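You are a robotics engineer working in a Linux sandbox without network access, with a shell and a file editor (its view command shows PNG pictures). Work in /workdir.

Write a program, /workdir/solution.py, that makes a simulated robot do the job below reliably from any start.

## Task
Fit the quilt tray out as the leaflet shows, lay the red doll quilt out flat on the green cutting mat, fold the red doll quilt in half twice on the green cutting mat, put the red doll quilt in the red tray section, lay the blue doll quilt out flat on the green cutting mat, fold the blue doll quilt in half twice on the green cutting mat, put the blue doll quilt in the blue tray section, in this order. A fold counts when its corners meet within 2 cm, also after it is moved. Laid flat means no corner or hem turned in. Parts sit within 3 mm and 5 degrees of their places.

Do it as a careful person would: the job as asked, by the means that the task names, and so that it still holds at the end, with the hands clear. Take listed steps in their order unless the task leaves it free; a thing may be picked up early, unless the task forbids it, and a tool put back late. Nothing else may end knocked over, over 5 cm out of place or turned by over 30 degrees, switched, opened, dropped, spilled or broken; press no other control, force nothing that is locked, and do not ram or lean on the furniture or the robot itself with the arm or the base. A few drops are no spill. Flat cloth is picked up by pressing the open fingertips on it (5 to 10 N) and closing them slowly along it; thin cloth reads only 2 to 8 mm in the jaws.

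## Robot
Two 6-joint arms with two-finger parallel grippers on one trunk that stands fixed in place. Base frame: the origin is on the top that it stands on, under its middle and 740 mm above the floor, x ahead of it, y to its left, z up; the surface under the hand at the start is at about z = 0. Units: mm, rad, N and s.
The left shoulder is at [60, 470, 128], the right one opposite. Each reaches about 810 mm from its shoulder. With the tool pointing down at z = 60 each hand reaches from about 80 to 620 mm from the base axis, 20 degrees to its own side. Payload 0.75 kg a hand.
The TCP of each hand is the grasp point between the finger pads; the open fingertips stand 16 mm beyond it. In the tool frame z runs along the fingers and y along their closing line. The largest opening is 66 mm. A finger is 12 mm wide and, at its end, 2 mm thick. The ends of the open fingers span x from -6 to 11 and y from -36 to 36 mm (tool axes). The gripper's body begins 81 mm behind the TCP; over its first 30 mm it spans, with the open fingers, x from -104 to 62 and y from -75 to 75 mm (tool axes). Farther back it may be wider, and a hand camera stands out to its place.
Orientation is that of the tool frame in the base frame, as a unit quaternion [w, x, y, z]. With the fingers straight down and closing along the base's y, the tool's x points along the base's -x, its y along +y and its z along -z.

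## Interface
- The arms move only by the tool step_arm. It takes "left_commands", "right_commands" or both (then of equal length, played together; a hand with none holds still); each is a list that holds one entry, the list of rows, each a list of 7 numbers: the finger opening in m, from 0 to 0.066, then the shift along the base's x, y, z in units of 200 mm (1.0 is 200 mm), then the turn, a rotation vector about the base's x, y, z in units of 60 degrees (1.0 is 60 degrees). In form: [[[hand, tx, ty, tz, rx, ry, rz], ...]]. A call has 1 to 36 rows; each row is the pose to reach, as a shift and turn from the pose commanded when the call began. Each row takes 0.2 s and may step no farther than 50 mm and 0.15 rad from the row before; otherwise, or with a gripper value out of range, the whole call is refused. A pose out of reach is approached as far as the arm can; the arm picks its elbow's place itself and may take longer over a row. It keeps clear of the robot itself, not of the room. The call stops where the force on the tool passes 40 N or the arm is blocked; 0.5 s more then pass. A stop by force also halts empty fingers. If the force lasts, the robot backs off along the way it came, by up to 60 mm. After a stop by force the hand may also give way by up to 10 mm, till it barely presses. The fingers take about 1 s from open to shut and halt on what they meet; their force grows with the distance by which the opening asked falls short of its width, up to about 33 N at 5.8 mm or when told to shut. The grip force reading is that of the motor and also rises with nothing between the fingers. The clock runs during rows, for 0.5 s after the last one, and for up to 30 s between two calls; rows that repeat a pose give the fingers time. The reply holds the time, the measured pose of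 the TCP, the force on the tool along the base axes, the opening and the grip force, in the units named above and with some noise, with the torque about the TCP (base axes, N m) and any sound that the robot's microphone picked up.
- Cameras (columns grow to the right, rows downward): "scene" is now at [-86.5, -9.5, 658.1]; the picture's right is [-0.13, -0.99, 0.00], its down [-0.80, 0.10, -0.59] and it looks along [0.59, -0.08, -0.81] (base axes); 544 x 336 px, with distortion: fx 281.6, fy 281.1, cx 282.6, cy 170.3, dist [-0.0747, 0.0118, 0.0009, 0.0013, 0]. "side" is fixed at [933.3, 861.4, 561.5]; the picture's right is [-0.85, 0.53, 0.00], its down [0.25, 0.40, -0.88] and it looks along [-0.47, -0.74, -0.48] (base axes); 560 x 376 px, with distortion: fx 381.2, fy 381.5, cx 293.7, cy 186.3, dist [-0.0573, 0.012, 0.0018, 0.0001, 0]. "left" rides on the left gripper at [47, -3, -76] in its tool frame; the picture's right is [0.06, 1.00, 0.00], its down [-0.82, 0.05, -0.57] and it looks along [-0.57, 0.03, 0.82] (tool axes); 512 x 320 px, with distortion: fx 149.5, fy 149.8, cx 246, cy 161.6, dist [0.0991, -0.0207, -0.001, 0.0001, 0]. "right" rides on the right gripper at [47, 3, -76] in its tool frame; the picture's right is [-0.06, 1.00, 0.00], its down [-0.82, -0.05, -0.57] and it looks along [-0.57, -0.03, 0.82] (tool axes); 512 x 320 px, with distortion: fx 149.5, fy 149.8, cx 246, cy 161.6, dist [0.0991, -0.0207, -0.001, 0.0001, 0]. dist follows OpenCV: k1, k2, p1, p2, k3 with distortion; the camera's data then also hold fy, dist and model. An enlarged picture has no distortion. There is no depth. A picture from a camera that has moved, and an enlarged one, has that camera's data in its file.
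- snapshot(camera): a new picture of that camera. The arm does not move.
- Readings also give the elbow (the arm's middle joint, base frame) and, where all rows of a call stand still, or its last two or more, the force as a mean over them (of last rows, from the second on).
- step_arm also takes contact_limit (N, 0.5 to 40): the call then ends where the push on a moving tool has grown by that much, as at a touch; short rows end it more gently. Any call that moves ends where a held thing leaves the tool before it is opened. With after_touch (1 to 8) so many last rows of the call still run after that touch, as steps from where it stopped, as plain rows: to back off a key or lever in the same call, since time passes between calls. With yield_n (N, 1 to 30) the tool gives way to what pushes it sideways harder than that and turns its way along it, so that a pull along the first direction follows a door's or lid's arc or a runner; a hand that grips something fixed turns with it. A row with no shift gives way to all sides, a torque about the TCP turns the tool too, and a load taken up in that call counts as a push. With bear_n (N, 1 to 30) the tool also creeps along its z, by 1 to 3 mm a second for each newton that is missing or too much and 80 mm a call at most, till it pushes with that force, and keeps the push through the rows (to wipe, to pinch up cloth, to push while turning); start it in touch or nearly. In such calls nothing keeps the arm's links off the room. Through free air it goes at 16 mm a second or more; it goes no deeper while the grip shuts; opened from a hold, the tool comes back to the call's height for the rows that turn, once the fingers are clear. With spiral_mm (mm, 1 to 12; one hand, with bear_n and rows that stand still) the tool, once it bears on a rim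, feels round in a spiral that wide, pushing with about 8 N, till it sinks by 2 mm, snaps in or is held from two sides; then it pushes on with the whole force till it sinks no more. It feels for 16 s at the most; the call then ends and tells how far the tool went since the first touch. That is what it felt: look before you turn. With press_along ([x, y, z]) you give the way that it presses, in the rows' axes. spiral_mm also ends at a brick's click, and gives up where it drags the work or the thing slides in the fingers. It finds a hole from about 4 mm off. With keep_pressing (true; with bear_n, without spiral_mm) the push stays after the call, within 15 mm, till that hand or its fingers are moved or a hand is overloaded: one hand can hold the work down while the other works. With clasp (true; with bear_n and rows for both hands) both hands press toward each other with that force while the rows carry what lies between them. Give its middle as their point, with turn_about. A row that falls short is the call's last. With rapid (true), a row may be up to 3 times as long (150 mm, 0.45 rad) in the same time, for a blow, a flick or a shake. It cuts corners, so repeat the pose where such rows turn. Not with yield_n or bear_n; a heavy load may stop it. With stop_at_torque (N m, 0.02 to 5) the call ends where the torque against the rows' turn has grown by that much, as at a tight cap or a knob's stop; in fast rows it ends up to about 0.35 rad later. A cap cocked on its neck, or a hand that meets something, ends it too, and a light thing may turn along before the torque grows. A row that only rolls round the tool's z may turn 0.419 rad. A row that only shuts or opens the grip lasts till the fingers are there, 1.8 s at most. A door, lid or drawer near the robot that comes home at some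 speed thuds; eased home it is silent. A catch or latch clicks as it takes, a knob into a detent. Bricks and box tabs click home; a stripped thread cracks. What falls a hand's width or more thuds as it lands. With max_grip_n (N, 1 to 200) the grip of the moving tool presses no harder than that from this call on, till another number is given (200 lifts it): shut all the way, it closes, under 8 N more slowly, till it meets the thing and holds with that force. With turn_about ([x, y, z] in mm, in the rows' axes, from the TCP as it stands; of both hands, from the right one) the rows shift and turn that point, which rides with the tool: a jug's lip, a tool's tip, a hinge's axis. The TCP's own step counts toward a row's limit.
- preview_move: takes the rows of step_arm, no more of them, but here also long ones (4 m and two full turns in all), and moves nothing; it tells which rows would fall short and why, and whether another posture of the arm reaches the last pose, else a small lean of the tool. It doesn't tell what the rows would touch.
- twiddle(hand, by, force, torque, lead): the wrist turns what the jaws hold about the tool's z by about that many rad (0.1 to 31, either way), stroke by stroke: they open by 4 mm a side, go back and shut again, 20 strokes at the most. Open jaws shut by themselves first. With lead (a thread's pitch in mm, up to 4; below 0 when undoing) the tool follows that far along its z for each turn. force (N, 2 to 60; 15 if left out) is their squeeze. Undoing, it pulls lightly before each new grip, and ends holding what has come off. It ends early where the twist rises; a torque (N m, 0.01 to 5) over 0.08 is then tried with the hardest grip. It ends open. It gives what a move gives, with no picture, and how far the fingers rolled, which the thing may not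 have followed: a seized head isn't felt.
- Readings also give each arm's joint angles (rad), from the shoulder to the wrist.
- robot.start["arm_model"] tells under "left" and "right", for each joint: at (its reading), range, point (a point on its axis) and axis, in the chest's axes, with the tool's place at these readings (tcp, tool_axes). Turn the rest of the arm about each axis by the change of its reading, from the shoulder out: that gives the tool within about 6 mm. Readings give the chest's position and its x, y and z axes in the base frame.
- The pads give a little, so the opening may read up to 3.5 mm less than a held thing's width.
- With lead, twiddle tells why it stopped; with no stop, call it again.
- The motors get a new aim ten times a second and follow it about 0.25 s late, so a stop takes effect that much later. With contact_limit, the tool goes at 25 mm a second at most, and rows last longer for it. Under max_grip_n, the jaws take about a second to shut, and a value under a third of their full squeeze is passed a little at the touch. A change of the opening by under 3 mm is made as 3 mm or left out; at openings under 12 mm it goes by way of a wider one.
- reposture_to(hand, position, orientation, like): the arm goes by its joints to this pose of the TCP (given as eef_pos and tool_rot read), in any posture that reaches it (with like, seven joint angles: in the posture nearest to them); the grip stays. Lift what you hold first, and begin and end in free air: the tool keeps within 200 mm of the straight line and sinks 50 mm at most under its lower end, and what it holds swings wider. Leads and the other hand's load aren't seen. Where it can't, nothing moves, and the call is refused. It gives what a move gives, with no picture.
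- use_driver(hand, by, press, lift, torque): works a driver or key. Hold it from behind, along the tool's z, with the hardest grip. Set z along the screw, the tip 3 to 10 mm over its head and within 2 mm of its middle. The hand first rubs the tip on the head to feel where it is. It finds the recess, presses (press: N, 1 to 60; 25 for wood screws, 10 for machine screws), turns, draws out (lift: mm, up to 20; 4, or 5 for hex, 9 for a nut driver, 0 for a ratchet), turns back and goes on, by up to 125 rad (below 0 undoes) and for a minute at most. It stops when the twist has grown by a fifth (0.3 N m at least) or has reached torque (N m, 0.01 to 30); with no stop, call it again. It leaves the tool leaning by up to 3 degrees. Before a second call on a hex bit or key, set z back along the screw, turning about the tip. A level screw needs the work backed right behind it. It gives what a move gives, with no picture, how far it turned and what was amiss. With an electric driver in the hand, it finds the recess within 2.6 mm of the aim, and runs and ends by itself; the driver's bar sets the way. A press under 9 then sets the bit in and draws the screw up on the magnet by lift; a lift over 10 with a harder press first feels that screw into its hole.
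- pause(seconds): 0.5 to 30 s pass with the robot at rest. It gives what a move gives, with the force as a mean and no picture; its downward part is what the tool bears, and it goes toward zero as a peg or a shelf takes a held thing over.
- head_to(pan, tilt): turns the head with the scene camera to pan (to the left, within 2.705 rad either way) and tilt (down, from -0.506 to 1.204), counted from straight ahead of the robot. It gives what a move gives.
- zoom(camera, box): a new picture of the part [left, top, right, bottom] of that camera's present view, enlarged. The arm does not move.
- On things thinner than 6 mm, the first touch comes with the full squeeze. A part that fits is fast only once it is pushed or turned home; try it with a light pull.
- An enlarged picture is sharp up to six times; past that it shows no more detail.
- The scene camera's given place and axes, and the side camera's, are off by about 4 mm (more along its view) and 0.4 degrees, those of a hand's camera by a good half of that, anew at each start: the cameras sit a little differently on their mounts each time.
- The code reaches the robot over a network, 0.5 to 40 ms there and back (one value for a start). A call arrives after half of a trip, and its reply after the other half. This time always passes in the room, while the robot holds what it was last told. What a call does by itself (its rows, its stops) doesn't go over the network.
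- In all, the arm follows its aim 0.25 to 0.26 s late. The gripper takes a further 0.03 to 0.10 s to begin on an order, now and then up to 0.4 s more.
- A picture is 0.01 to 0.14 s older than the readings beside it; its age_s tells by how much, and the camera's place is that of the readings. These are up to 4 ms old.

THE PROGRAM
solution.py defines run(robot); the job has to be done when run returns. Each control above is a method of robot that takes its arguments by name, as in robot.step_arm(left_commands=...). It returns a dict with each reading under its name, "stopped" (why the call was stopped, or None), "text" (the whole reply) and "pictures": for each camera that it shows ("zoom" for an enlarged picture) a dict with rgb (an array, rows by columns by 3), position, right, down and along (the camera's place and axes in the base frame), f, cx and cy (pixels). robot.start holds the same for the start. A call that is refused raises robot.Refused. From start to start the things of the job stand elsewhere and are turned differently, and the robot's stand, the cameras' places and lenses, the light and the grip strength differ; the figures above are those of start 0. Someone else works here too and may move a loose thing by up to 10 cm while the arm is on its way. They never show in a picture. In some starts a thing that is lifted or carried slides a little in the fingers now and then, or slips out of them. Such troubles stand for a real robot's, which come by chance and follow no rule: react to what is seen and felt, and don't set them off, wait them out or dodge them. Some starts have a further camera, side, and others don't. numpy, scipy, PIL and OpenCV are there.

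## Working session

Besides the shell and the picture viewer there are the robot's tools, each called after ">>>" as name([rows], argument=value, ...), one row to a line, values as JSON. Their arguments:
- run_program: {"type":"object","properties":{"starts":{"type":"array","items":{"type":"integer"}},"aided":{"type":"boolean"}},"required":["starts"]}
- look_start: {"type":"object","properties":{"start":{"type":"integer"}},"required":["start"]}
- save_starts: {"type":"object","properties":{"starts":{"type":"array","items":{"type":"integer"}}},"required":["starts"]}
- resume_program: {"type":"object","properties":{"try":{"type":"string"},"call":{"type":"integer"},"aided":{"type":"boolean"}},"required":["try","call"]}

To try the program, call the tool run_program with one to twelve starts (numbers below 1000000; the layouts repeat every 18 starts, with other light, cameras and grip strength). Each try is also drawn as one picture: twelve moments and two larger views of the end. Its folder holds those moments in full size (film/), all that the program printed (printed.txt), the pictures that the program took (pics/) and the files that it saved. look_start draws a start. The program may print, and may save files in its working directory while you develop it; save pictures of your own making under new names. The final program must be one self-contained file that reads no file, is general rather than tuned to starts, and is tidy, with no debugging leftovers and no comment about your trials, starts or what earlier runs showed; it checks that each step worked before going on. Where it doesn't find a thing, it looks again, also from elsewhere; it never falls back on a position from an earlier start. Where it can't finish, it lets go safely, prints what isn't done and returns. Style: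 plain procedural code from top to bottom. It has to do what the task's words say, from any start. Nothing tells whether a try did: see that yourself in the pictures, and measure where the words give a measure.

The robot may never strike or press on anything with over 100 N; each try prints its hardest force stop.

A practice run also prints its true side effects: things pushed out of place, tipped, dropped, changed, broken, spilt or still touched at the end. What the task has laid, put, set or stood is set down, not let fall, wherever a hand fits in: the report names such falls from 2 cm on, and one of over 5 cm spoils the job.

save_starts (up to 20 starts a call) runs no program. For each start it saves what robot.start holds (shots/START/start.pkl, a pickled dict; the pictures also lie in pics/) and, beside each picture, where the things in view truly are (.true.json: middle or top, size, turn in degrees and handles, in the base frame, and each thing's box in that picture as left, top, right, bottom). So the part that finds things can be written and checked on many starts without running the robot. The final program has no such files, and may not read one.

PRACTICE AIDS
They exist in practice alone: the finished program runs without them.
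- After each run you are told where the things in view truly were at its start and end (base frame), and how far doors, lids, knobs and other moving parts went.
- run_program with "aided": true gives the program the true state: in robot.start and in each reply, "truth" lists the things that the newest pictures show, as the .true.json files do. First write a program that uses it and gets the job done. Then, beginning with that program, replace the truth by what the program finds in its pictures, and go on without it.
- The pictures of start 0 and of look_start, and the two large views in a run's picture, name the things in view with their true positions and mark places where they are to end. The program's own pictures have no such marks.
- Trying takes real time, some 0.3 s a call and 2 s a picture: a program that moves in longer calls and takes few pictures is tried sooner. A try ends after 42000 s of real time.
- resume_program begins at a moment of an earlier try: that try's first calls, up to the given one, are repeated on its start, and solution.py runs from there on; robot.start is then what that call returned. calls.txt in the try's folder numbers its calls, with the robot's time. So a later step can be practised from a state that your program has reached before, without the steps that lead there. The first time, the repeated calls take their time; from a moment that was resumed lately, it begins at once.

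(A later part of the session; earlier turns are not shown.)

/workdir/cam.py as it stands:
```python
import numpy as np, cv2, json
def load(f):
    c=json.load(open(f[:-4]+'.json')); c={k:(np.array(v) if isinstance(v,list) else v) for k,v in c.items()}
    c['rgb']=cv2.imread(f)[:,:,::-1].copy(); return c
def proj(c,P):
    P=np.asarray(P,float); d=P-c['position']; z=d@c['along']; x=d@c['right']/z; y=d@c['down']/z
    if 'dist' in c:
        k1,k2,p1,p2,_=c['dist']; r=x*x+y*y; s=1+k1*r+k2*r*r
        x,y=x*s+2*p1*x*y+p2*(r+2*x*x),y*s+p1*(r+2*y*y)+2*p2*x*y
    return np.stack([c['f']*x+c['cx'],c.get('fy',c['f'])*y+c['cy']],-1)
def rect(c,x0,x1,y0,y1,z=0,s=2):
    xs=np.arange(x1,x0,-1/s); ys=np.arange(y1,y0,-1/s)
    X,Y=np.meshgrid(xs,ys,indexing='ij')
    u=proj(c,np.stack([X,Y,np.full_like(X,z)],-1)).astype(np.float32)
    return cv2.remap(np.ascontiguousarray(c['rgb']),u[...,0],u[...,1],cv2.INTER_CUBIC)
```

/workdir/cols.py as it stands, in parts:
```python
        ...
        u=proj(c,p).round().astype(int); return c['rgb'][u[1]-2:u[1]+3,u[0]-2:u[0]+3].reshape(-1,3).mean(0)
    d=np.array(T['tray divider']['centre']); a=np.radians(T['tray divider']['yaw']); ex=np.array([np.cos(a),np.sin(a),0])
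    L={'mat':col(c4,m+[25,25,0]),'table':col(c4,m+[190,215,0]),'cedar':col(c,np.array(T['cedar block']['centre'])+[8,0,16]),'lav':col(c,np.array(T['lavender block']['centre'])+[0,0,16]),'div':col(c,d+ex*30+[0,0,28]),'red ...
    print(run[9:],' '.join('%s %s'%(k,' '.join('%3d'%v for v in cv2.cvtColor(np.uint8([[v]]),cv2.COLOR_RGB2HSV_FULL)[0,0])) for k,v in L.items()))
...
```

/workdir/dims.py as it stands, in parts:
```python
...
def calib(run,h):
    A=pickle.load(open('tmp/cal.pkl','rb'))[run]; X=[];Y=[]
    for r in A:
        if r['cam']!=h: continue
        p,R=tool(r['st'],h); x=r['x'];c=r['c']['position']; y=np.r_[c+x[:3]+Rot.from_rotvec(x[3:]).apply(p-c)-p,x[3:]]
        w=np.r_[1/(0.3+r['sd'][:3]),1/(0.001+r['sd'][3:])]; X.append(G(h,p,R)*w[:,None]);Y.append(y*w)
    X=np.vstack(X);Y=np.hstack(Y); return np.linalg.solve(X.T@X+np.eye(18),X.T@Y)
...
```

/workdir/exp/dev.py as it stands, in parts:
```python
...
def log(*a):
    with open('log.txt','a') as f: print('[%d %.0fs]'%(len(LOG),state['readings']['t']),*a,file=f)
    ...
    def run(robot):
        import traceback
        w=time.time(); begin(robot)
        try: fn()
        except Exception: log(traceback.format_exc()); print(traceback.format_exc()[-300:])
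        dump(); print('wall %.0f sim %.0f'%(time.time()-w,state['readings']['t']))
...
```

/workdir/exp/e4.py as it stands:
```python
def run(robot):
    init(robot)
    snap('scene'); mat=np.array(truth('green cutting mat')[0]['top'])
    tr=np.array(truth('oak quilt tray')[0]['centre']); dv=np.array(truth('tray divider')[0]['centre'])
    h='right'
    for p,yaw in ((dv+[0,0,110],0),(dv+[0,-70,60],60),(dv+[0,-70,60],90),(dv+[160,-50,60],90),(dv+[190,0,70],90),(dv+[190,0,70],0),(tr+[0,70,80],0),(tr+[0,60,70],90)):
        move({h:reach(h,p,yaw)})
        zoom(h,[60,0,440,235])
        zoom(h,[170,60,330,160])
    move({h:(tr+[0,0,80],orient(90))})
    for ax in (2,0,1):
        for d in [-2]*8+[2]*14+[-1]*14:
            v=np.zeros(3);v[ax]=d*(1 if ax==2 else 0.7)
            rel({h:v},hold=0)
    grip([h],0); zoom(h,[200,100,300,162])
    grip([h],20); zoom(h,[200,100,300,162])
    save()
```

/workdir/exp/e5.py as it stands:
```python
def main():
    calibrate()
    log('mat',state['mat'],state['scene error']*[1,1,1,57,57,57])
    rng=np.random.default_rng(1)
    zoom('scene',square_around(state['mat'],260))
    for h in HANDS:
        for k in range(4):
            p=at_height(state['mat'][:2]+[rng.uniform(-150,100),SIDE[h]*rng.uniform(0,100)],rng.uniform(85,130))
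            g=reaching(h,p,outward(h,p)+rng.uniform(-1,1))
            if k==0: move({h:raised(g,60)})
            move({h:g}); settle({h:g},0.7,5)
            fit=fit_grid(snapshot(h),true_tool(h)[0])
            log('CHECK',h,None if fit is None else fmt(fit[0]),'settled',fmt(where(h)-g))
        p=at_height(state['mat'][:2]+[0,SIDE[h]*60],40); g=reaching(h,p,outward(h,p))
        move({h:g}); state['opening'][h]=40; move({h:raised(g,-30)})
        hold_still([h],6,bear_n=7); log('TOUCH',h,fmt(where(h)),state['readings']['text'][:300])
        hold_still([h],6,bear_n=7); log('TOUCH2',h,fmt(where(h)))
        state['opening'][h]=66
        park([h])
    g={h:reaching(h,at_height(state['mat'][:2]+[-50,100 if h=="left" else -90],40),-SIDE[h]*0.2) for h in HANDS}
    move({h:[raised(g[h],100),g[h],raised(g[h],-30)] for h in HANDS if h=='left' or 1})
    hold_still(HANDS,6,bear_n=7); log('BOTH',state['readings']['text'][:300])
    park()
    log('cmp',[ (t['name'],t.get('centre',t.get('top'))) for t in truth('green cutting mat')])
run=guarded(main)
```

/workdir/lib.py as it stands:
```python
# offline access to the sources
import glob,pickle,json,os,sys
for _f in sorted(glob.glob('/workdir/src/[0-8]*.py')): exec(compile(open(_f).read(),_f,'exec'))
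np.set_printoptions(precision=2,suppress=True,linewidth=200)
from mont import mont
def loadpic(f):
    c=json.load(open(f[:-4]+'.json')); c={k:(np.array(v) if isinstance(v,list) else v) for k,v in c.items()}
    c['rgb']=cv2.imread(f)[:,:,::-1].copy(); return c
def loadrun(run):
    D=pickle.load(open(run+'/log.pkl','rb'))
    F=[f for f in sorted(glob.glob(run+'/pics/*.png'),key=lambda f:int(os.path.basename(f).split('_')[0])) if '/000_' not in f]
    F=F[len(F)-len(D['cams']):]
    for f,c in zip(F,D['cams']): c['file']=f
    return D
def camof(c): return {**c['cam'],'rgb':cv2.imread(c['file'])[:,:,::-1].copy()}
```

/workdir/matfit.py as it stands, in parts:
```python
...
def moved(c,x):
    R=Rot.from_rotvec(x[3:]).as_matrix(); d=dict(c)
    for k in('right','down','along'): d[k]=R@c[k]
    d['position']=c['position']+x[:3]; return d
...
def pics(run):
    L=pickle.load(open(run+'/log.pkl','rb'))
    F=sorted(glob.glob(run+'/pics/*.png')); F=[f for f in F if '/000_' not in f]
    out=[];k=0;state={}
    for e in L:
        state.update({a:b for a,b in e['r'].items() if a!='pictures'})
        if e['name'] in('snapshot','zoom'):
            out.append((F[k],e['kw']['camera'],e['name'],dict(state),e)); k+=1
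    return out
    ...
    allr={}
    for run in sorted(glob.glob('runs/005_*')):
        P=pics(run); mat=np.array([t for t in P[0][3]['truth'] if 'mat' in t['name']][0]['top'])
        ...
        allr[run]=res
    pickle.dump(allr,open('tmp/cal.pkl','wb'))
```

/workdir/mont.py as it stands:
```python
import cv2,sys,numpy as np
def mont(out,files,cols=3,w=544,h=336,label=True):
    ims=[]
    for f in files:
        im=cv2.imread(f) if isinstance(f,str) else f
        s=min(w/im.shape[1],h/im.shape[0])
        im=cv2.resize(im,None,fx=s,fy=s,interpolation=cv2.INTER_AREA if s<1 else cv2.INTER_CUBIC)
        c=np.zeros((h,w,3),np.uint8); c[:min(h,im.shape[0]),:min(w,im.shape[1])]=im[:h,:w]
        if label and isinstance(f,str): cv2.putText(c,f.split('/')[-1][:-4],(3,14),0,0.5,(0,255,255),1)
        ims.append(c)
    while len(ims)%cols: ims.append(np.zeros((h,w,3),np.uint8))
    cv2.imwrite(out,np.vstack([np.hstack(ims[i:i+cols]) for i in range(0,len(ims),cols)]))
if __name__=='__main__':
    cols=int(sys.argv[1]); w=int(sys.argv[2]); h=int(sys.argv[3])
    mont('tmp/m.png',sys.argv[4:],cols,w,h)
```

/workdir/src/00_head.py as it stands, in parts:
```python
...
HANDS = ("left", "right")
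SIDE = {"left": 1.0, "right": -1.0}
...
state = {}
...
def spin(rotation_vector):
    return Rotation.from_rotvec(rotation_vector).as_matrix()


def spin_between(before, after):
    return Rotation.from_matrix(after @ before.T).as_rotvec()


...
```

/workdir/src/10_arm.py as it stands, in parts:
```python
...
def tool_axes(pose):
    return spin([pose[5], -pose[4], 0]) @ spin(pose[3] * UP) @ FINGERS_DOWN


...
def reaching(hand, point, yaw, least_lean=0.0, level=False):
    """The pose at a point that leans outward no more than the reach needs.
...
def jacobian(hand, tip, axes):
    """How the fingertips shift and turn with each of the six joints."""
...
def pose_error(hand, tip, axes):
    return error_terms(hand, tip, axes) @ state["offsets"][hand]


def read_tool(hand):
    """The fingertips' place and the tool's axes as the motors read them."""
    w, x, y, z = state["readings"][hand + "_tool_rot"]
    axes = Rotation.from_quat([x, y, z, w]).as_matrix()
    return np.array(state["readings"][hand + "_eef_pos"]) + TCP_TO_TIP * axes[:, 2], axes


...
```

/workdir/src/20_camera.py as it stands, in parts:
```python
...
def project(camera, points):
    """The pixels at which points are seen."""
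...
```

```bash
cd /workdir && cat > lag.py <<'E'
from lib import *
def lags(run,h):
    D=pickle.load(open(run+'/log.pkl','rb')); L=D['log']
    s=int(run.split('start')[1]); st=pickle.load(open('shots/%d/start.pkl'%(s%18),'rb'))
    state['readings']=dict(st); tip,R=read_tool(h); p=tip-16*R[:,2]; out=[]; qp=None; prevc=None
    for i,e in enumerate(L):
        if e['name']!='step_arm': continue
        state['readings'].update(e['r'])
        if h+'_commands' not in e['kw']: continue
        if 'bear_n' in e['kw'] or e['r']['stopped']: break
        rows=np.array(e['kw'][h+'_commands'][0]); r=rows[-1]
        p=p+r[1:4]*200; R=spin(r[4:]*np.pi/3)@R
        tm,Rm=read_tool(h); J=jacobian(h,tm,Rm)
        lag=np.linalg.solve(J,np.r_[p+16*R[:,2]-tm,spin_between(Rm,R)])*1000
        q=np.array(e['r'][h+'_joint angles'])[[0,1,3,4,5,6]]*1000
        if prevc is not None:
            dq=np.linalg.solve(J,np.r_[tm-prevc[0],spin_between(prevc[1],Rm)])*1000
            out.append((i,len(rows),lag,dq,dq+lag-prevc[2],tm))
        prevc=(tm,Rm,lag)
    return out
if __name__=='__main__':
    np.set_printoptions(precision=0,suppress=True,linewidth=200,formatter={'float':lambda x:'%5.0f'%x})
    for i,n,lag,dq,dc,tm in lags(sys.argv[1],sys.argv[2])[5:]:
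        print(i,n,'dc',dc,'dq',dq,'lag',lag)
E
python3 lag.py runs/007_start4 left; python3 lag.py runs/007_start1 right; python3 - <<'E'
import pickle
L=pickle.load(open('/workdir/runs/007_start4/log.pkl','rb'))['log']
print(L[98]['r']['text'][:900])
E
ls runs/007_start4/film
```

```text
13 9 dc [ -311   -76   -21   -27   389   198] dq [ -313   -81   -25   -19   386   189] lag [   -3   -25     7    -1     1    -0]
15 14 dc [ 2363   224  -318   -24     5  1055] dq [ 2361   191  -304   -27     5  1060] lag [   -2     8    -8     2     1    -5]
30 14 dc [ -309  2394 -4023   -10  1614  -149] dq [ -316  2394 -4008     9  1608  -155] lag [    5     7   -22   -17     7     0]
31 2 dc [   11     3   184    -2  -193    16] dq [   10    26   152    -8  -177    14] lag [    6   -15     9   -11   -10     3]
32 2 dc [  -10   -37     3    12    -5   -12] dq [   -4   -26    11     7   -11    -8] lag [   -0   -25     2    -6    -3    -1]
33 2 dc [   -1    28   -26    -7    14     8] dq [   -4    -3    -7     1     4    -2] lag [    3     6   -17   -14     6     9]
34 2 dc [    9    11    21    -1     1     4] dq [    5    11    10    -2     6     7] lag [    7     6    -6   -13     2     6]
35 2 dc [   -8     1   -29     7   -12    -9] dq [   -1     4   -21     4    -9    -1] lag [    0     2   -15   -10    -1    -1]
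36 2 dc [   -1   -24    32    -9    12    -2] dq [   -0    -0    21    -3     2   -10] lag [   -0   -22    -3   -15     9     7]
38 12 dc [ -107   103  -283   -44   131  1117] dq [ -102    81  -277   -66   137  1124] lag [   -5     1    -9     6     2    -1]
39 2 dc [  -10   -44    80    28   -56   -26] dq [   -5    -8    57    25   -44   -20] lag [  -10   -35    14     9   -10    -7]
40 2 dc [   -5   -14     0     3    -3    -1] dq [   -6   -17    13     4   -12     0] lag [   -8   -32     1     8    -1    -9]
41 2 dc [    8    24   -34    -7    17    -1] dq [   -0     0   -25    -3    12    -4] lag [   -0    -8    -8     4     4    -6]
42 2 dc [    2     3    32     8   -12     9] dq [    3     2    22     5    -9     2] lag [   -1    -7     1     7     0     1]
43 2 dc [   -7     2   -32   -10    14     0] dq [   -3    -2   -10    -1     5     0] lag [   -5    -3   -21    -2     9     1]
45 6 dc [   47    67   -36    34  -291  -295] dq [   42    69   -57    30  -273  -288] lag [   -0    -5    -1     2    -9    -7]
46 2 dc [    1   -22    37    -2    -8     9] dq [    0     2    38     2   -23    -0] lag [    1   -29    -2    -2     6     2]
47 2 dc [    1    -0   -48    -4    26     3] dq [    1     2   -39    -5    28     3] lag [    1   -31   -11    -1     4     2]
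48 2 dc [    0    -4    35     7   -19     0] dq [    2    -6    29    -0   -21     4] lag [   -0   -29    -5     6     5    -1]
49 2 dc [   -8    24   -38     1    19    -9] dq [   -3     1   -21     5    11    -5] lag [   -5    -6   -21     2    13    -6]
50 2 dc [    8     1    26   -10    -9     7] dq [    3    -1    15   -10    -7     2] lag [   -1    -3   -10     2    10    -0]
52 5 dc [  -37  -100   197    37   229   155] dq [  -30   -75   184    35   230   150] lag [   -8   -28     4     4    10     4]
53 2 dc [   -2    -1    12     0   -19     1] dq [   -3    -3    13     0   -10     6] lag [   -7   -25     2     4     0    -1]
54 2 dc [    6    23   -22     1    -1   -11] dq [   -0     1    -5     5     1    -8] lag [   -1    -3   -14     0    -1    -4]
55 2 dc [    1     2    24   -10    -2     9] dq [   -0    -1    21    -8   -13     1] lag [    1     0   -11    -2    10     3]
56 2 dc [    1     6   -40    10    20     2] dq [    1     3   -37     3    24     6] lag [    0     3   -15     5     6    -1]
57 2 dc [   -3     2    38     1   -20   -10] dq [    1     1    22    -1   -13    -5] lag [   -3     3     1     7    -2    -6]
59 3 dc [   80   240  -268     0   -54  -101] dq [   78   239  -250     8   -55  -103] lag [   -1     4   -17    -1    -1    -4]
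60 2 dc [    0    32    64   -10   -74    10] dq [   -0    25    62    -9   -85     6] lag [    0    12   -15    -1    10    -0]
26 9 dc [  338   -91    -4    28   387  -164] dq [  340  -102    -5    23   391  -154] lag [    3   -10    -7     0     3    -2]
28 12 dc [-1987   148  -247    35    91  -685] dq [-1993   137  -252    40    91  -699] lag [    9    -0    -2    -5     3    11]
60 14 dc [  364  1595 -2318    64   743  -291] dq [  375  1583 -2292    51   733  -270] lag [   -3    12   -28     8    13    -9]
61 2 dc [  -14    31   142     2  -176    -9] dq [  -15    39   115     1  -160   -11] lag [   -2     4    -2     9    -3    -7]
62 2 dc [   12   -25     3     1    -7    10] dq [   10     1     4     1    -6     9] lag [    0   -22    -2     9    -3    -6]
63 2 dc [  -10    -6   -22    -2    -0   -12] dq [   -7    -8    -2     1    -9   -18] lag [   -2   -20   -21     5     6    -1]
64 2 dc [    9    21    22    -4    17    18] dq [    3     0     2    -5    16    14] lag [    3     1    -2     6     8     3]
65 2 dc [   -3     2   -21    10   -15    -8] dq [    1    -1    -1     6   -12    -1] lag [   -0     3   -22    10     5    -4]
66 2 dc [   -5     2    10    -8    14    -1] dq [   -1     0    -2    -6    10    -2] lag [   -5     5   -10     8     8    -4]
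68 13 dc [ -233   480  -900   104   317 -1425] dq [ -243   483  -892   124   318 -1430] lag [    6     2   -18   -12     7     2]
69 2 dc [   16   -45    62   -33   -46    11] dq [   15    -8    34   -27   -28    -1] lag [    7   -35    10   -19   -12    13]
70 2 dc [  -11   -15     4    -1    -9     5] dq [   -9   -16    10    -3   -14     7] lag [    5   -34     4   -17    -7    11]
71 2 dc [   10     7   -27     9    13    -8] dq [    9    -1   -16    -0     9     1] lag [    6   -26    -6    -8    -4     2]
72 2 dc [  -11    17    31     3   -13    -3] dq [  -10     1    32     9   -17   -11] lag [    5   -10    -7   -14     1    10]
73 2 dc [   11     7   -50   -12    25    12] dq [    6     3   -58   -11    35    12] lag [    9    -6     1   -15    -9    10]
75 15 dc [ -137    71  -104    36    90  1391] dq [ -124    58   -79    11    69  1405] lag [   -5     7   -24     9    12    -5]
76 2 dc [  -11   -33    45    27   -26   -26] dq [  -11     0    23    27   -15   -23] lag [   -5   -26    -1     9     1    -7]
77 2 dc [   -0   -12     0     0    -8     9] dq [   -2    -8     1     3    -7     2] lag [   -3   -30    -2     7    -0    -0]
78 2 dc [    8    -3   -11    -9    -1     1] dq [    4    -5    -1   -11    -1     7] lag [    0   -28   -12     9     1    -6]
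79 2 dc [   -9    21    10    15     3   -11] dq [   -2    -1     2     9     0    -3] lag [   -6    -6    -3    15     4   -14]
81 6 dc [  372  -315   423    31    -3   394] dq [  369  -298   408    33    10   381] lag [   -3   -23    12    13    -9    -1]
82 2 dc [  -11    30    15     7   -14     3] dq [   -5     1    26     2   -19    14] lag [   -9     7     2    17    -3   -12]
83 2 dc [    1    10   -31     4    15   -17] dq [   -2    12   -16    10     9   -13] lag [   -5     4   -13    12     3   -17]
84 2 dc [    8   -22    25   -11   -10     8] dq [    3     1     8    -9    -0    -0] lag [   -1   -19     4    10    -7    -9]
85 2 dc [   -7    -3   -23    10    -2     2] dq [   -2    -2    -9     4    -4     1] lag [   -6   -20   -10    16    -6    -8]
86 2 dc [    7    -1    26     0    10     1] dq [    1    -3    11     6     4     1] lag [    1   -17     5    11    -0    -8]
88 6 dc [ -130   469  -584    -7   122  -746] dq [ -132   445  -559     5   114  -751] lag [    2     7   -20    -2     8    -3]
89 2 dc [   16    36    60   -16   -87    23] dq [   13    38    42   -11   -80    17] lag [    5     5    -3    -7     1     4]
t: 128.2
left_eef_pos: [330.2, 50.9, 42.5]
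left_tool_rot: [0.007, 0.123, 0.992, 0.035]
left_wrist_force: [0.9, -1.0, -4.2]
left_torque: [-0.15, -0.02, -0.02]
left_finger_gap: 66.0
left_gripper_force: 0.0
left_joint angles: [1.019, 0.621, 0.0, 1.272, -0.056, 1.293, 0.789]
left_elbow: [177.1, 280.0, 337.1]
right_eef_pos: [322.3, -179.5, 79.7]
right_tool_rot: [0.006, -0.064, 0.997, 0.052]
right_wrist_force: [-1.2, -0.9, 3.1]
right_torque: [-0.1, -0.16, 0.03]
right_finger_gap: 65.8
right_gripper_force: 0.0
right_joint angles: [0.801, 0.166, 0.0, 1.876, 0.082, 1.023, 0.632]
right_elbow: [134.9, -392.0, 414.0]
left joints allow a turn about the tool's z of: [3.84, -2.269]
right joints allow a turn about the tool's z of: [2.443, -3.665]
chest position: [-0.0, -0.1, 128.1]
chest axes: [[1.0, 0.0, 0.0001], [0.0, 1.0, 0.0], [-0.0001, 0.0, 1.0]]
head pan, tilt: [-0.148, 0.888]
stops so far: 1, the 
00_0s.png
01_8s.png
02_20s.png
03_31s.png
04_44s.png
05_56s.png
06_69s.png
07_83s.png
08_95s.png
09_109s.png
10_124s.png
11_134s.png
```

View /workdir/runs/007_start4/film.png

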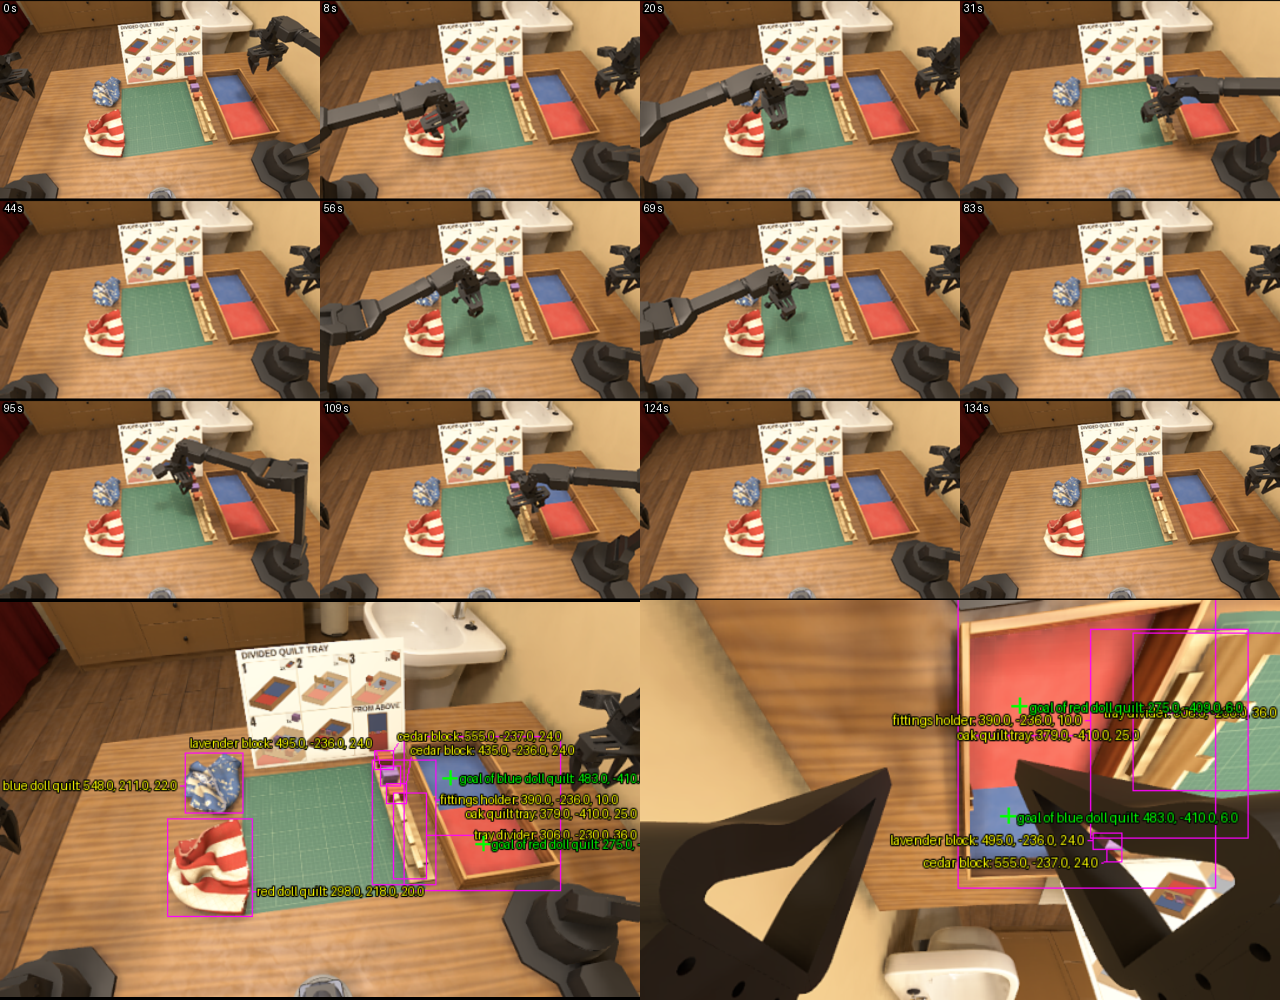

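```bash
cd /workdir && python3 - <<'E'
from lib import *
D=loadrun('runs/007_start4'); L=D['log']
for e in L[30:42]:
    r=e['r']
    if 'right_eef_pos' in r: print(e['name'],r['right_eef_pos'],r['right_tool_rot'],r['right_joint angles'])
for s in range(12):
    D=loadrun('runs/007_start%d'%s); o=[]
    for h in HANDS:
        state['offsets']=D['state']['offsets']; p=reaching(h,np.array([330,SIDE[h]*80,50.]),0); o.append(pose_error(h,p[:3],tool_axes(p))*[1,1,1,57,57,57])
    print(s,*[x.round(1) for x in o])
st=pickle.load(open('shots/0/start.pkl','rb'))['arm_model']['right']; print(st)
E
```

```text
step_arm [250.0, -526.4, 219.3] [0.018, 0.029, 0.999, 0.032] [-0.36, -0.546, 0.0, 2.107, 0.072, 1.567, -0.302]
step_arm [250.1, -526.4, 219.4] [0.018, 0.029, 0.999, 0.032] [-0.36, -0.546, 0.0, 2.107, 0.072, 1.567, -0.302]
step_arm [250.2, -526.5, 219.5] [0.018, 0.029, 0.999, 0.032] [-0.36, -0.546, 0.0, 2.107, 0.072, 1.567, -0.302]
step_arm [250.2, -526.5, 219.6] [0.019, 0.029, 0.999, 0.032] [-0.36, -0.546, 0.0, 2.105, 0.072, 1.567, -0.302]
step_arm [250.3, -526.5, 219.7] [0.019, 0.029, 0.999, 0.032] [-0.36, -0.546, 0.0, 2.105, 0.072, 1.567, -0.302]
step_arm [250.3, -526.5, 219.7] [0.019, 0.029, 0.999, 0.032] [-0.36, -0.546, 0.0, 2.105, 0.072, 1.569, -0.302]
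step_arm [250.3, -526.5, 219.8] [0.019, 0.029, 0.999, 0.032] [-0.36, -0.546, 0.0, 2.105, 0.072, 1.569, -0.302]
step_arm [250.7, -526.4, 219.9] [0.019, 0.03, 0.999, 0.032] [-0.361, -0.546, 0.0, 2.103, 0.072, 1.569, -0.302]
step_arm [250.8, -526.4, 219.9] [0.019, 0.03, 0.999, 0.032] [-0.361, -0.546, 0.0, 2.103, 0.072, 1.569, -0.302]
step_arm [250.8, -526.4, 220.0] [0.019, 0.03, 0.999, 0.032] [-0.361, -0.546, 0.0, 2.103, 0.072, 1.569, -0.302]
step_arm [250.8, -526.4, 220.0] [0.019, 0.03, 0.999, 0.032] [-0.361, -0.546, 0.0, 2.103, 0.072, 1.569, -0.302]
0 [ 2.1  2.4 -2.   0.8 -0.4 -1. ] [ 2.7 -9.8 -2.8  0.3  3.6  2.1]
1 [-1.   1.3 -2.1  1.3 -0.4 -2.5] [ 1.5 -5.5 -0.6 -1.9 -0.1 -2. ]
2 [-17.1  -2.7   8.5  -2.2   1.5   2.8] [-16.9  -4.7   7.3   2.4   4.   -6.2]
3 [ 2.7 -2.4 -0.2  1.3 -0.4 -3. ] [-2.3 -7.3  7.6  2.4  3.8 -8.7]
4 [-3.8 -8.1  0.4 -2.2  2.   2.8] [ 2.  47.  -4.  -3.4 -3.4  4.9]
5 [-2.5 -3.9  3.7  2.  -1.8  0. ] [-4.2 -5.5  0.1 -0.3  1.6  1.9]
6 [ 6.7 -2.2  2.9  0.6  0.1 -0.9] [ 5.8 -3.4 -3.1  0.7 -0.3  0. ]
7 [ 2.   6.2  3.6  2.8 -2.   0.7] [ 4.3  5.1 -2.2  0.3 -1.   6. ]
8 [ 1.3 -7.4  2.1 -0.3  0.1 -2.2] [-2.5 -4.   5.   0.1 -1.5  2.4]
9 [17.  -0.5 -1.8  3.1 -2.4 -0.7] [ 4.7 -3.2  1.9  1.4 -0.7 -2.8]
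10 [-4.5 -6.4  0.2  0.6 -3.5  0.2] [-7.6  0.7  2.2  1.4  0.1 -5.3]
11 [ 3.7 -0.2 -0.1  0.9 -2.3 -0.8] [ 0.1  5.7 -2.4  0.4 -0.2 -2.3]
{'at': [0.63373, -0.1665, 0.0, 1.39155, -0.00157, 1.92964, 0.63181], 'range': [[-3.05433, 3.05433], [-1.81514, 1.22173], [0.0, 0.0], [0.03491, 3.10669], [-3.05433, 3.05433], [-1.8326, 2.19911], [-3.05433, 3.05433]], 'point': [[60.0, -470.0, -48.0], [60.0, -470.0, 0.0], [60.0, -470.0, 0.0], [67.3, -464.7, 305.8], [218.9, -353.2, 373.5], [294.7, -297.5, 407.4], [293.7, -298.5, 302.7]], 'axis': [[0.0, 0.0, 1.0], [-0.5922, 0.8058, 0.0], [0.0, 0.0, 0.0], [-0.5922, 0.8058, 0.0], [0.7581, 0.5571, 0.3389], [-0.5918, 0.8061, -0.0015], [-0.0097, -0.009, -0.9999]], 'slides': [False, False, False, False, False, False, False], 'tcp': [292.8, -299.3, 207.7], 'tool_axes': [[-1.0, -0.0005, 0.0089], [-0.0006, 1.0, -0.009], [-0.0089, -0.009, -0.9999]]}
```

```bash
cd /workdir && ls runs/006_start0/pics/*.png | tr '\n' ' '; python3 mont.py 3 620 390 runs/005_start0/pics/006_zoom.png runs/005_start3/pics/006_zoom.png runs/005_start0/pics/005_zoom.png runs/006_start0/pics/{003,006,009,012,015,024}_zoom.png
```

```text
runs/006_start0/pics/000_left.png runs/006_start0/pics/000_right.png runs/006_start0/pics/000_scene.png runs/006_start0/pics/000_side.png runs/006_start0/pics/001_scene.png runs/006_start0/pics/003_zoom.png runs/006_start0/pics/004_zoom.png runs/006_start0/pics/006_zoom.png runs/006_start0/pics/007_zoom.png runs/006_start0/pics/010_zoom.png runs/006_start0/pics/011_zoom.png runs/006_start0/pics/013_zoom.png runs/006_start0/pics/014_zoom.png runs/006_start0/pics/016_zoom.png runs/006_start0/pics/017_zoom.png runs/006_start0/pics/020_zoom.png runs/006_start0/pics/021_zoom.png runs/006_start0/pics/023_zoom.png runs/006_start0/pics/024_zoom.png runs/006_start0/pics/026_zoom.png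 runs/006_start0/pics/027_zoom.png runs/006_start0/pics/153_zoom.png runs/006_start0/pics/155_zoom.png [ WARN:0@0.047] global loadsave.cpp:275 findDecoder imread_('runs/006_start0/pics/009_zoom.png'): can't open/read file: check file path/integrity
Traceback (most recent call last):
  File "/workdir/mont.py", line 15, in <module>
    mont('tmp/m.png',sys.argv[4:],cols,w,h)
    ~~~~^^^^^^^^^^^^^^^^^^^^^^^^^^^^^^^^^^^
  File "/workdir/mont.py", line 6, in mont
    s=min(w/im.shape[1],h/im.shape[0])
            ^^^^^^^^
AttributeError: 'NoneType' object has no attribute 'shape'
```

View /workdir/tmp/m.png

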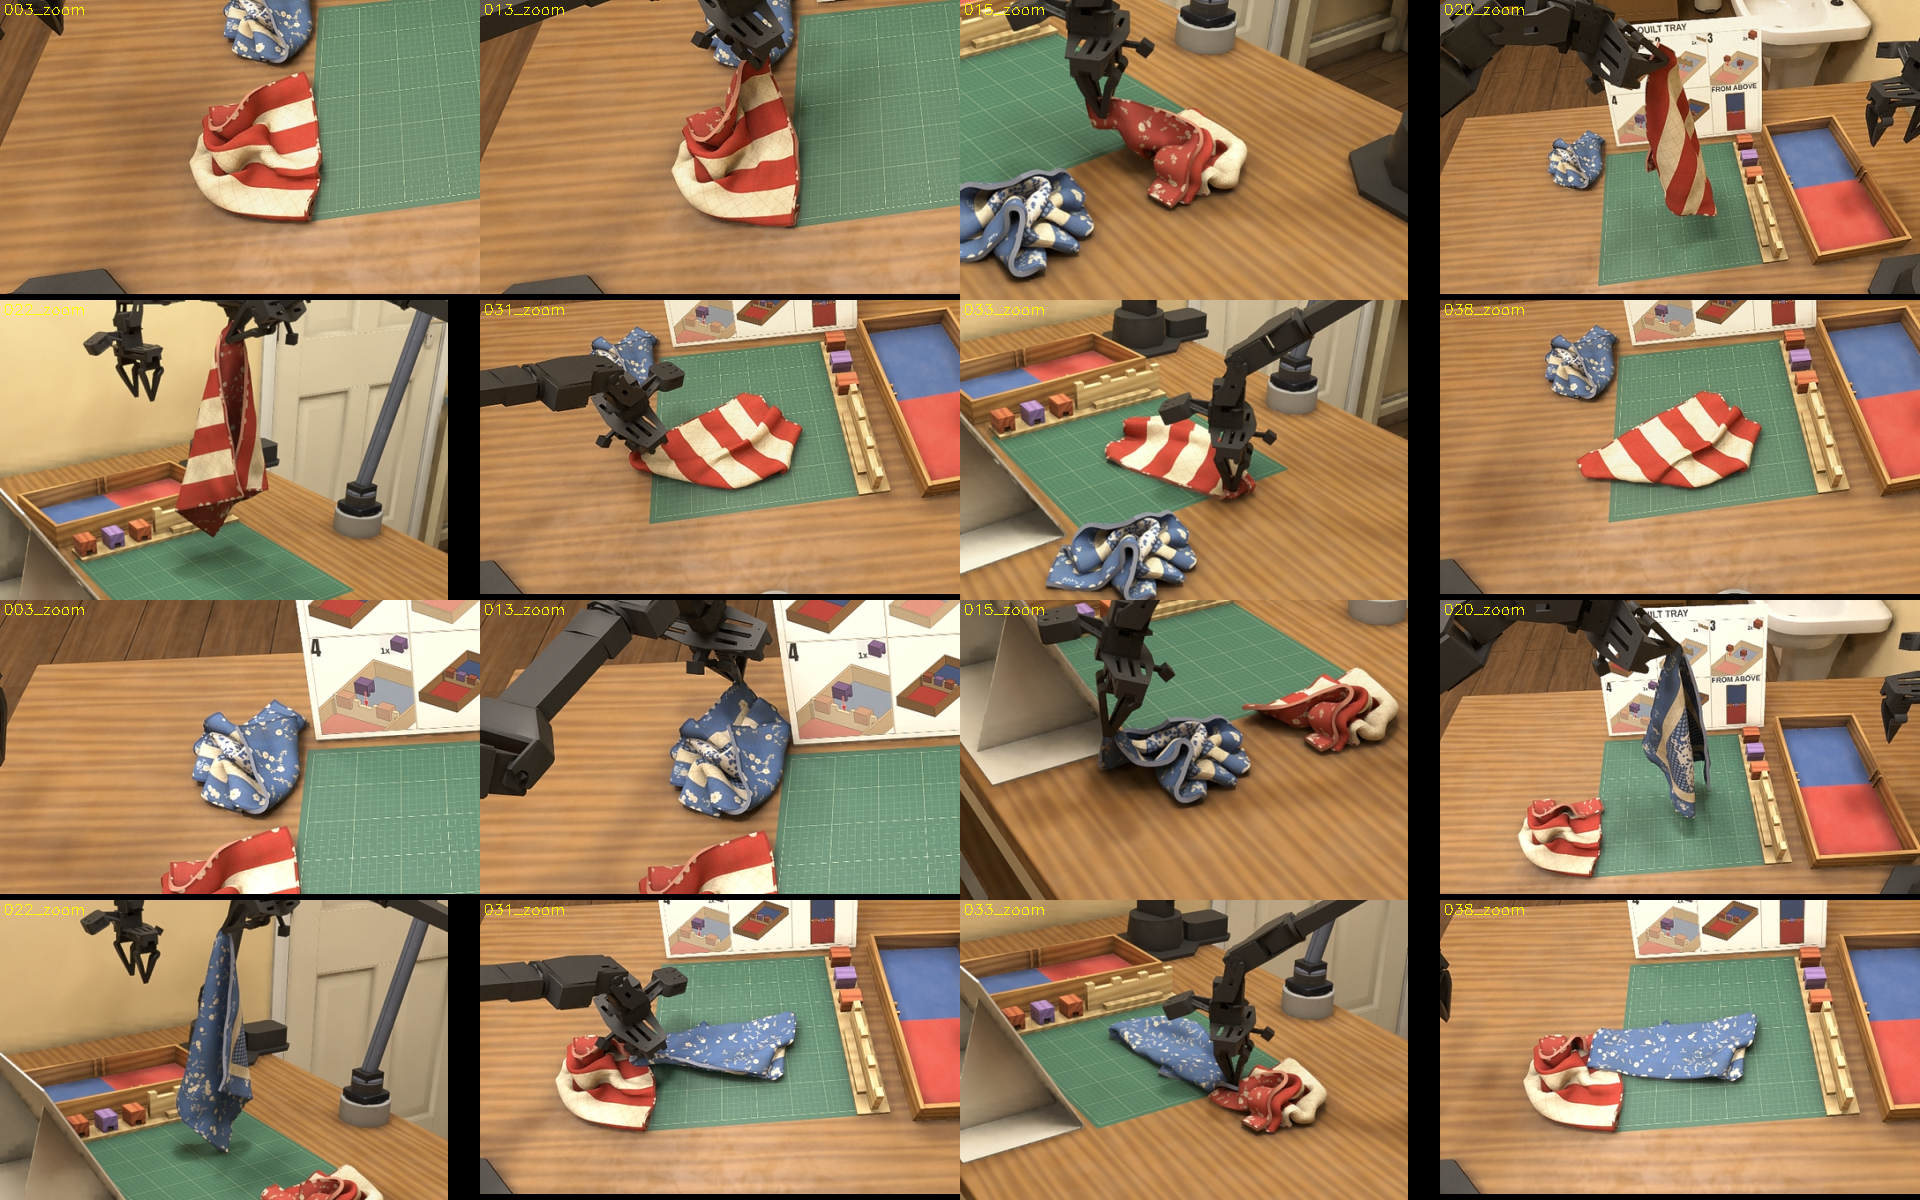

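```bash
cd /workdir && rm -f tmp/m.png; python3 mont.py 3 560 350 runs/005_start0/pics/006_zoom.png runs/005_start3/pics/006_zoom.png runs/005_start0/pics/005_zoom.png runs/006_start0/pics/{003,006,010,013,016,026}_zoom.png
```

```text
(no output)
```

View /workdir/tmp/m.png

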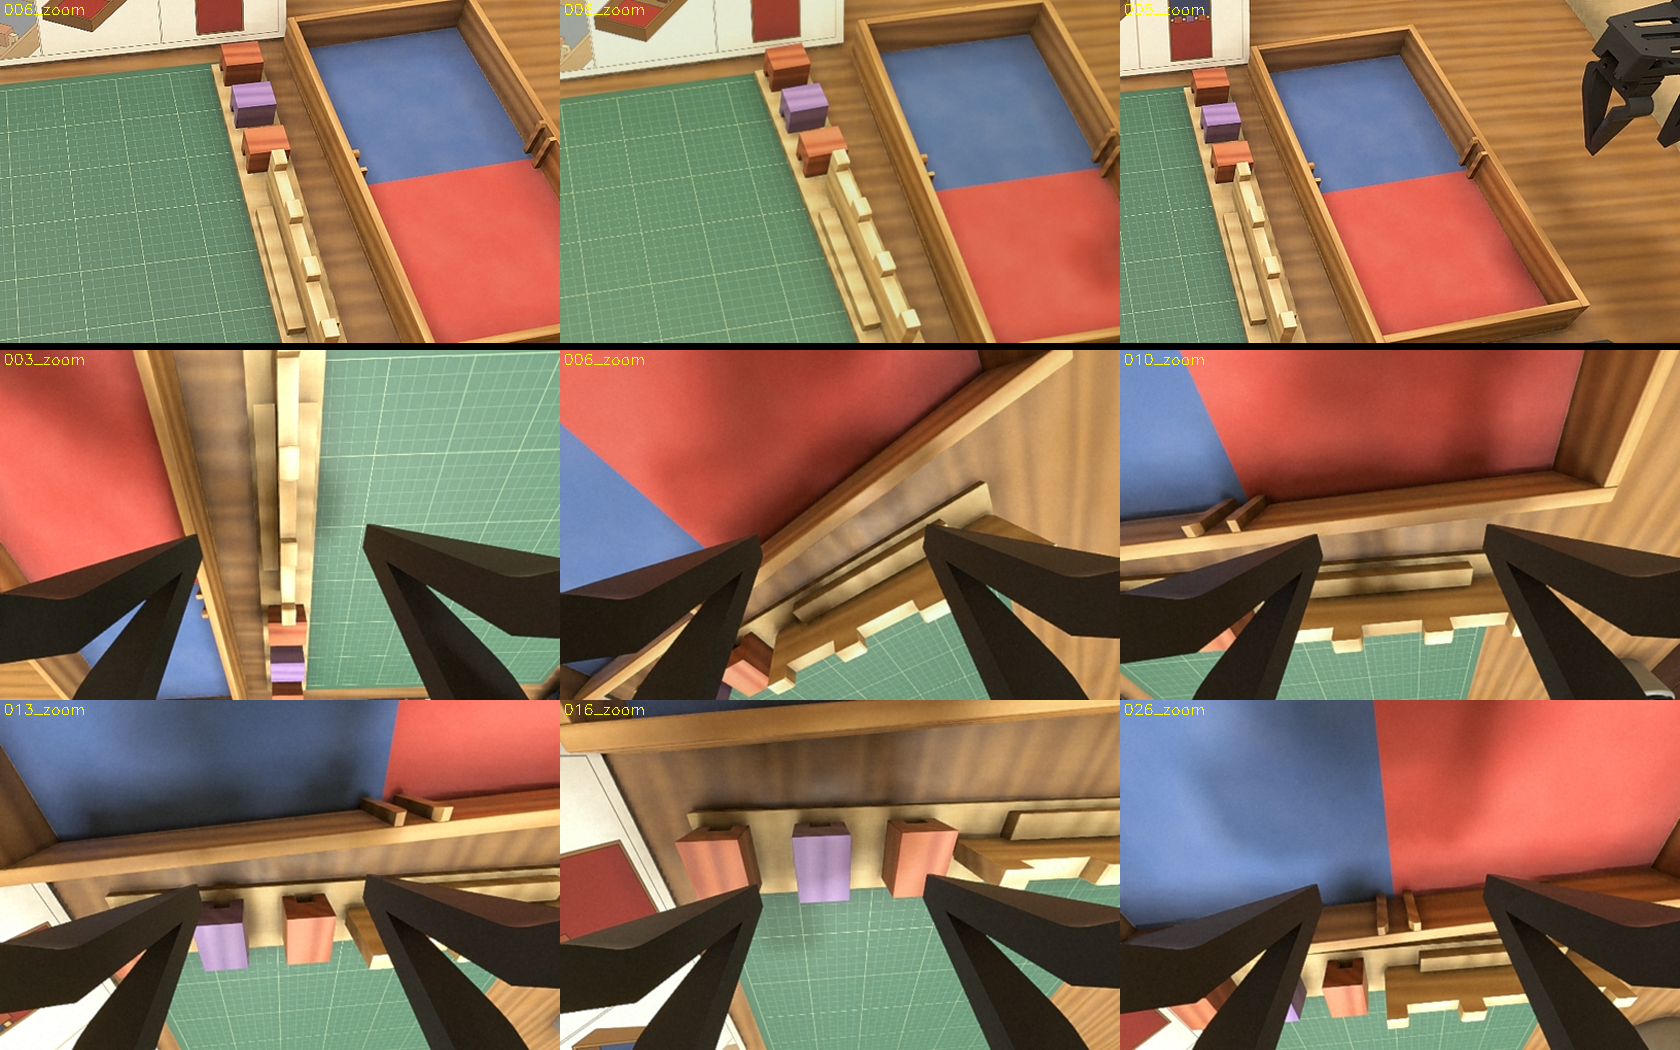

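```bash
cd /workdir && cat > cols2.py <<'E'
from lib import *
import matfit, dims
cal=pickle.load(open('tmp/cal.pkl','rb'))
def feat(c,P):
    u=project(c,np.array(P,float)); H,W=c['rgb'].shape[:2]; ok=(u[:,0]>1)&(u[:,0]<W-2)&(u[:,1]>1)&(u[:,1]<H-2); u=u[ok].round().astype(int)
    if len(u)<3: return np.full(3,np.nan)
    l=np.log(c['rgb'][u[:,1],u[:,0]]+10.); return np.median(np.c_[l[:,0]+l[:,2]-2*l[:,1],l[:,0]-l[:,2],l[:,1]],0)
def patch(p,a,b): return [[p[0]+x,p[1]+y,p[2]] for x in np.linspace(-a,a,7) for y in np.linspace(-b,b,7)]
R={}
for run in sorted(glob.glob('runs/005_*')):
    P=matfit.pics(run); T=P[0][3]['truth']; g=lambda n,k=0:np.array([t.get('centre',t.get('top')) for t in T if t['name']==n][k],float)
    sc=matfit.moved(loadpic(run+'/pics/006_zoom.png'),cal[run][0]['x'])
    th=dims.calib(run,'right'); Z=[p for p in P if p[1]=='right' and p[2]=='snapshot']
    hc=dims.fix(loadpic(Z[-2][0]),Z[-2][3],'right',th)
    for cn,c in (('scene',sc),('hand',hc)):
        d=g('tray divider'); 
        for n,pts in dict(mat=patch(g('green cutting mat')+[40,-60,0],30,30),cedar=patch(g('cedar block',0)+[3,0,16],8,12),lav=patch(g('lavender block')+[0,0,16],8,12),tooth=patch(d+[30,0,28] if cn=='scene' else d+[89,0,28],4,3),notch=patch(d+[60,0,16],4,3),holder=patch(g('fittings holder')+[20,20,-2],15,3),red=patch(g('red tray section')+[50,-30,0],20,20),blue=patch(g('blue tray section')+[-40,-30,0],20,20),rim=patch(g('oak quilt tray')+[0,102,25],30,1),wood=patch(g('fittings holder')+[100,-42,-10],20,2)).items():
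            R.setdefault((cn,n),[]).append(feat(c,pts))
for (cn,n),v in R.items():
    v=np.array(v); w=v-np.array(R[(cn,'mat')])
    print(cn,n.ljust(7),'min',np.nanmin(v,0),'max',np.nanmax(v,0),'| rel mat min',np.nanmin(w,0),'max',np.nanmax(w,0))
E
python3 cols2.py
```

```text
scene mat     min [-0.52 -0.16  5.12] max [-0.38  0.06  5.4 ] | rel mat min [0. 0. 0.] max [0. 0. 0.]
scene cedar   min [-0.02  0.61  4.94] max [0.16 1.02 5.22] | rel mat min [ 0.38  0.72 -0.21] max [ 0.58  0.97 -0.09]
scene lav     min [ 0.39 -0.16  5.02] max [0.53 0.06 5.3 ] | rel mat min [ 0.87 -0.01 -0.11] max [ 0.93  0.01 -0.03]
scene tooth   min [-0.28  0.07  5.42] max [-0.16  0.49  5.58] | rel mat min [0.11 0.18 0.18] max [0.25 0.49 0.33]
scene notch   min [-0.26 -0.01  5.26] max [-0.1   0.53  5.58] | rel mat min [0.19 0.1  0.09] max [0.32 0.55 0.38]
scene holder  min [-0.28  0.38  5.18] max [-0.16  0.68  5.46] | rel mat min [0.13 0.49 0.04] max [0.26 0.63 0.13]
scene red     min [0.5  0.73 4.53] max [0.7  1.09 4.88] | rel mat min [ 0.95  0.85 -0.6 ] max [ 1.1   1.03 -0.41]
scene blue    min [ 0.03 -0.57  4.78] max [ 0.19 -0.35  5.07] | rel mat min [ 0.52 -0.41 -0.36] max [ 0.57 -0.38 -0.22]
scene rim     min [-0.36  0.42  5.19] max [-0.21  0.88  5.47] | rel mat min [0.04 0.54 0.06] max [0.22 0.82 0.15]
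scene wood    min [-0.22  0.62  4.57] max [-0.02  0.83  4.98] | rel mat min [ 0.29  0.71 -0.62] max [ 0.36  0.82 -0.31]
hand mat     min [-0.42 -0.17  5.24] max [-0.34  0.02  5.38] | rel mat min [0. 0. 0.] max [0. 0. 0.]
hand cedar   min [-0.01  0.37  4.7 ] max [0.21 0.94 5.38] | rel mat min [ 0.4   0.42 -0.59] max [0.6  0.96 0.  ]
hand lav     min [ 0.25 -0.14  4.95] max [0.49 0.02 5.45] | rel mat min [ 0.65  0.   -0.34] max [0.87 0.03 0.08]
hand tooth   min [-0.34  0.02  4.62] max [-0.04  1.16  5.58] | rel mat min [ 0.15  0.08 -0.17] max [0.36 0.69 0.25]
hand notch   min [-0.19 -0.04  4.32] max [0.07 0.83 5.58] | rel mat min [ 0.15  0.04 -1.06] max [0.47 0.47 0.34]
hand holder  min [-0.21  0.33  4.47] max [0.04 1.04 5.46] | rel mat min [ 0.19  0.4  -0.01] max [0.4  0.53 0.16]
hand red     min [0.49 0.9  4.47] max [0.7  1.04 4.83] | rel mat min [ 0.91  0.88 -0.66] max [ 1.03  1.04 -0.47]
hand blue    min [ 0.06 -0.59  4.72] max [ 0.17 -0.36  5.05] | rel mat min [ 0.48 -0.41 -0.47] max [ 0.53 -0.34 -0.24]
hand rim     min [-0.29  0.17  4.04] max [0.05 0.93 5.56] | rel mat min [ 0.12  0.36 -1.14] max [ 0.45  0.95 -0.21]
hand wood    min [-0.15  0.47  4.5 ] max [-0.01  0.79  5.35] | rel mat min [ 0.29  0.57 -0.74] max [ 0.35  0.77 -0.15]
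```

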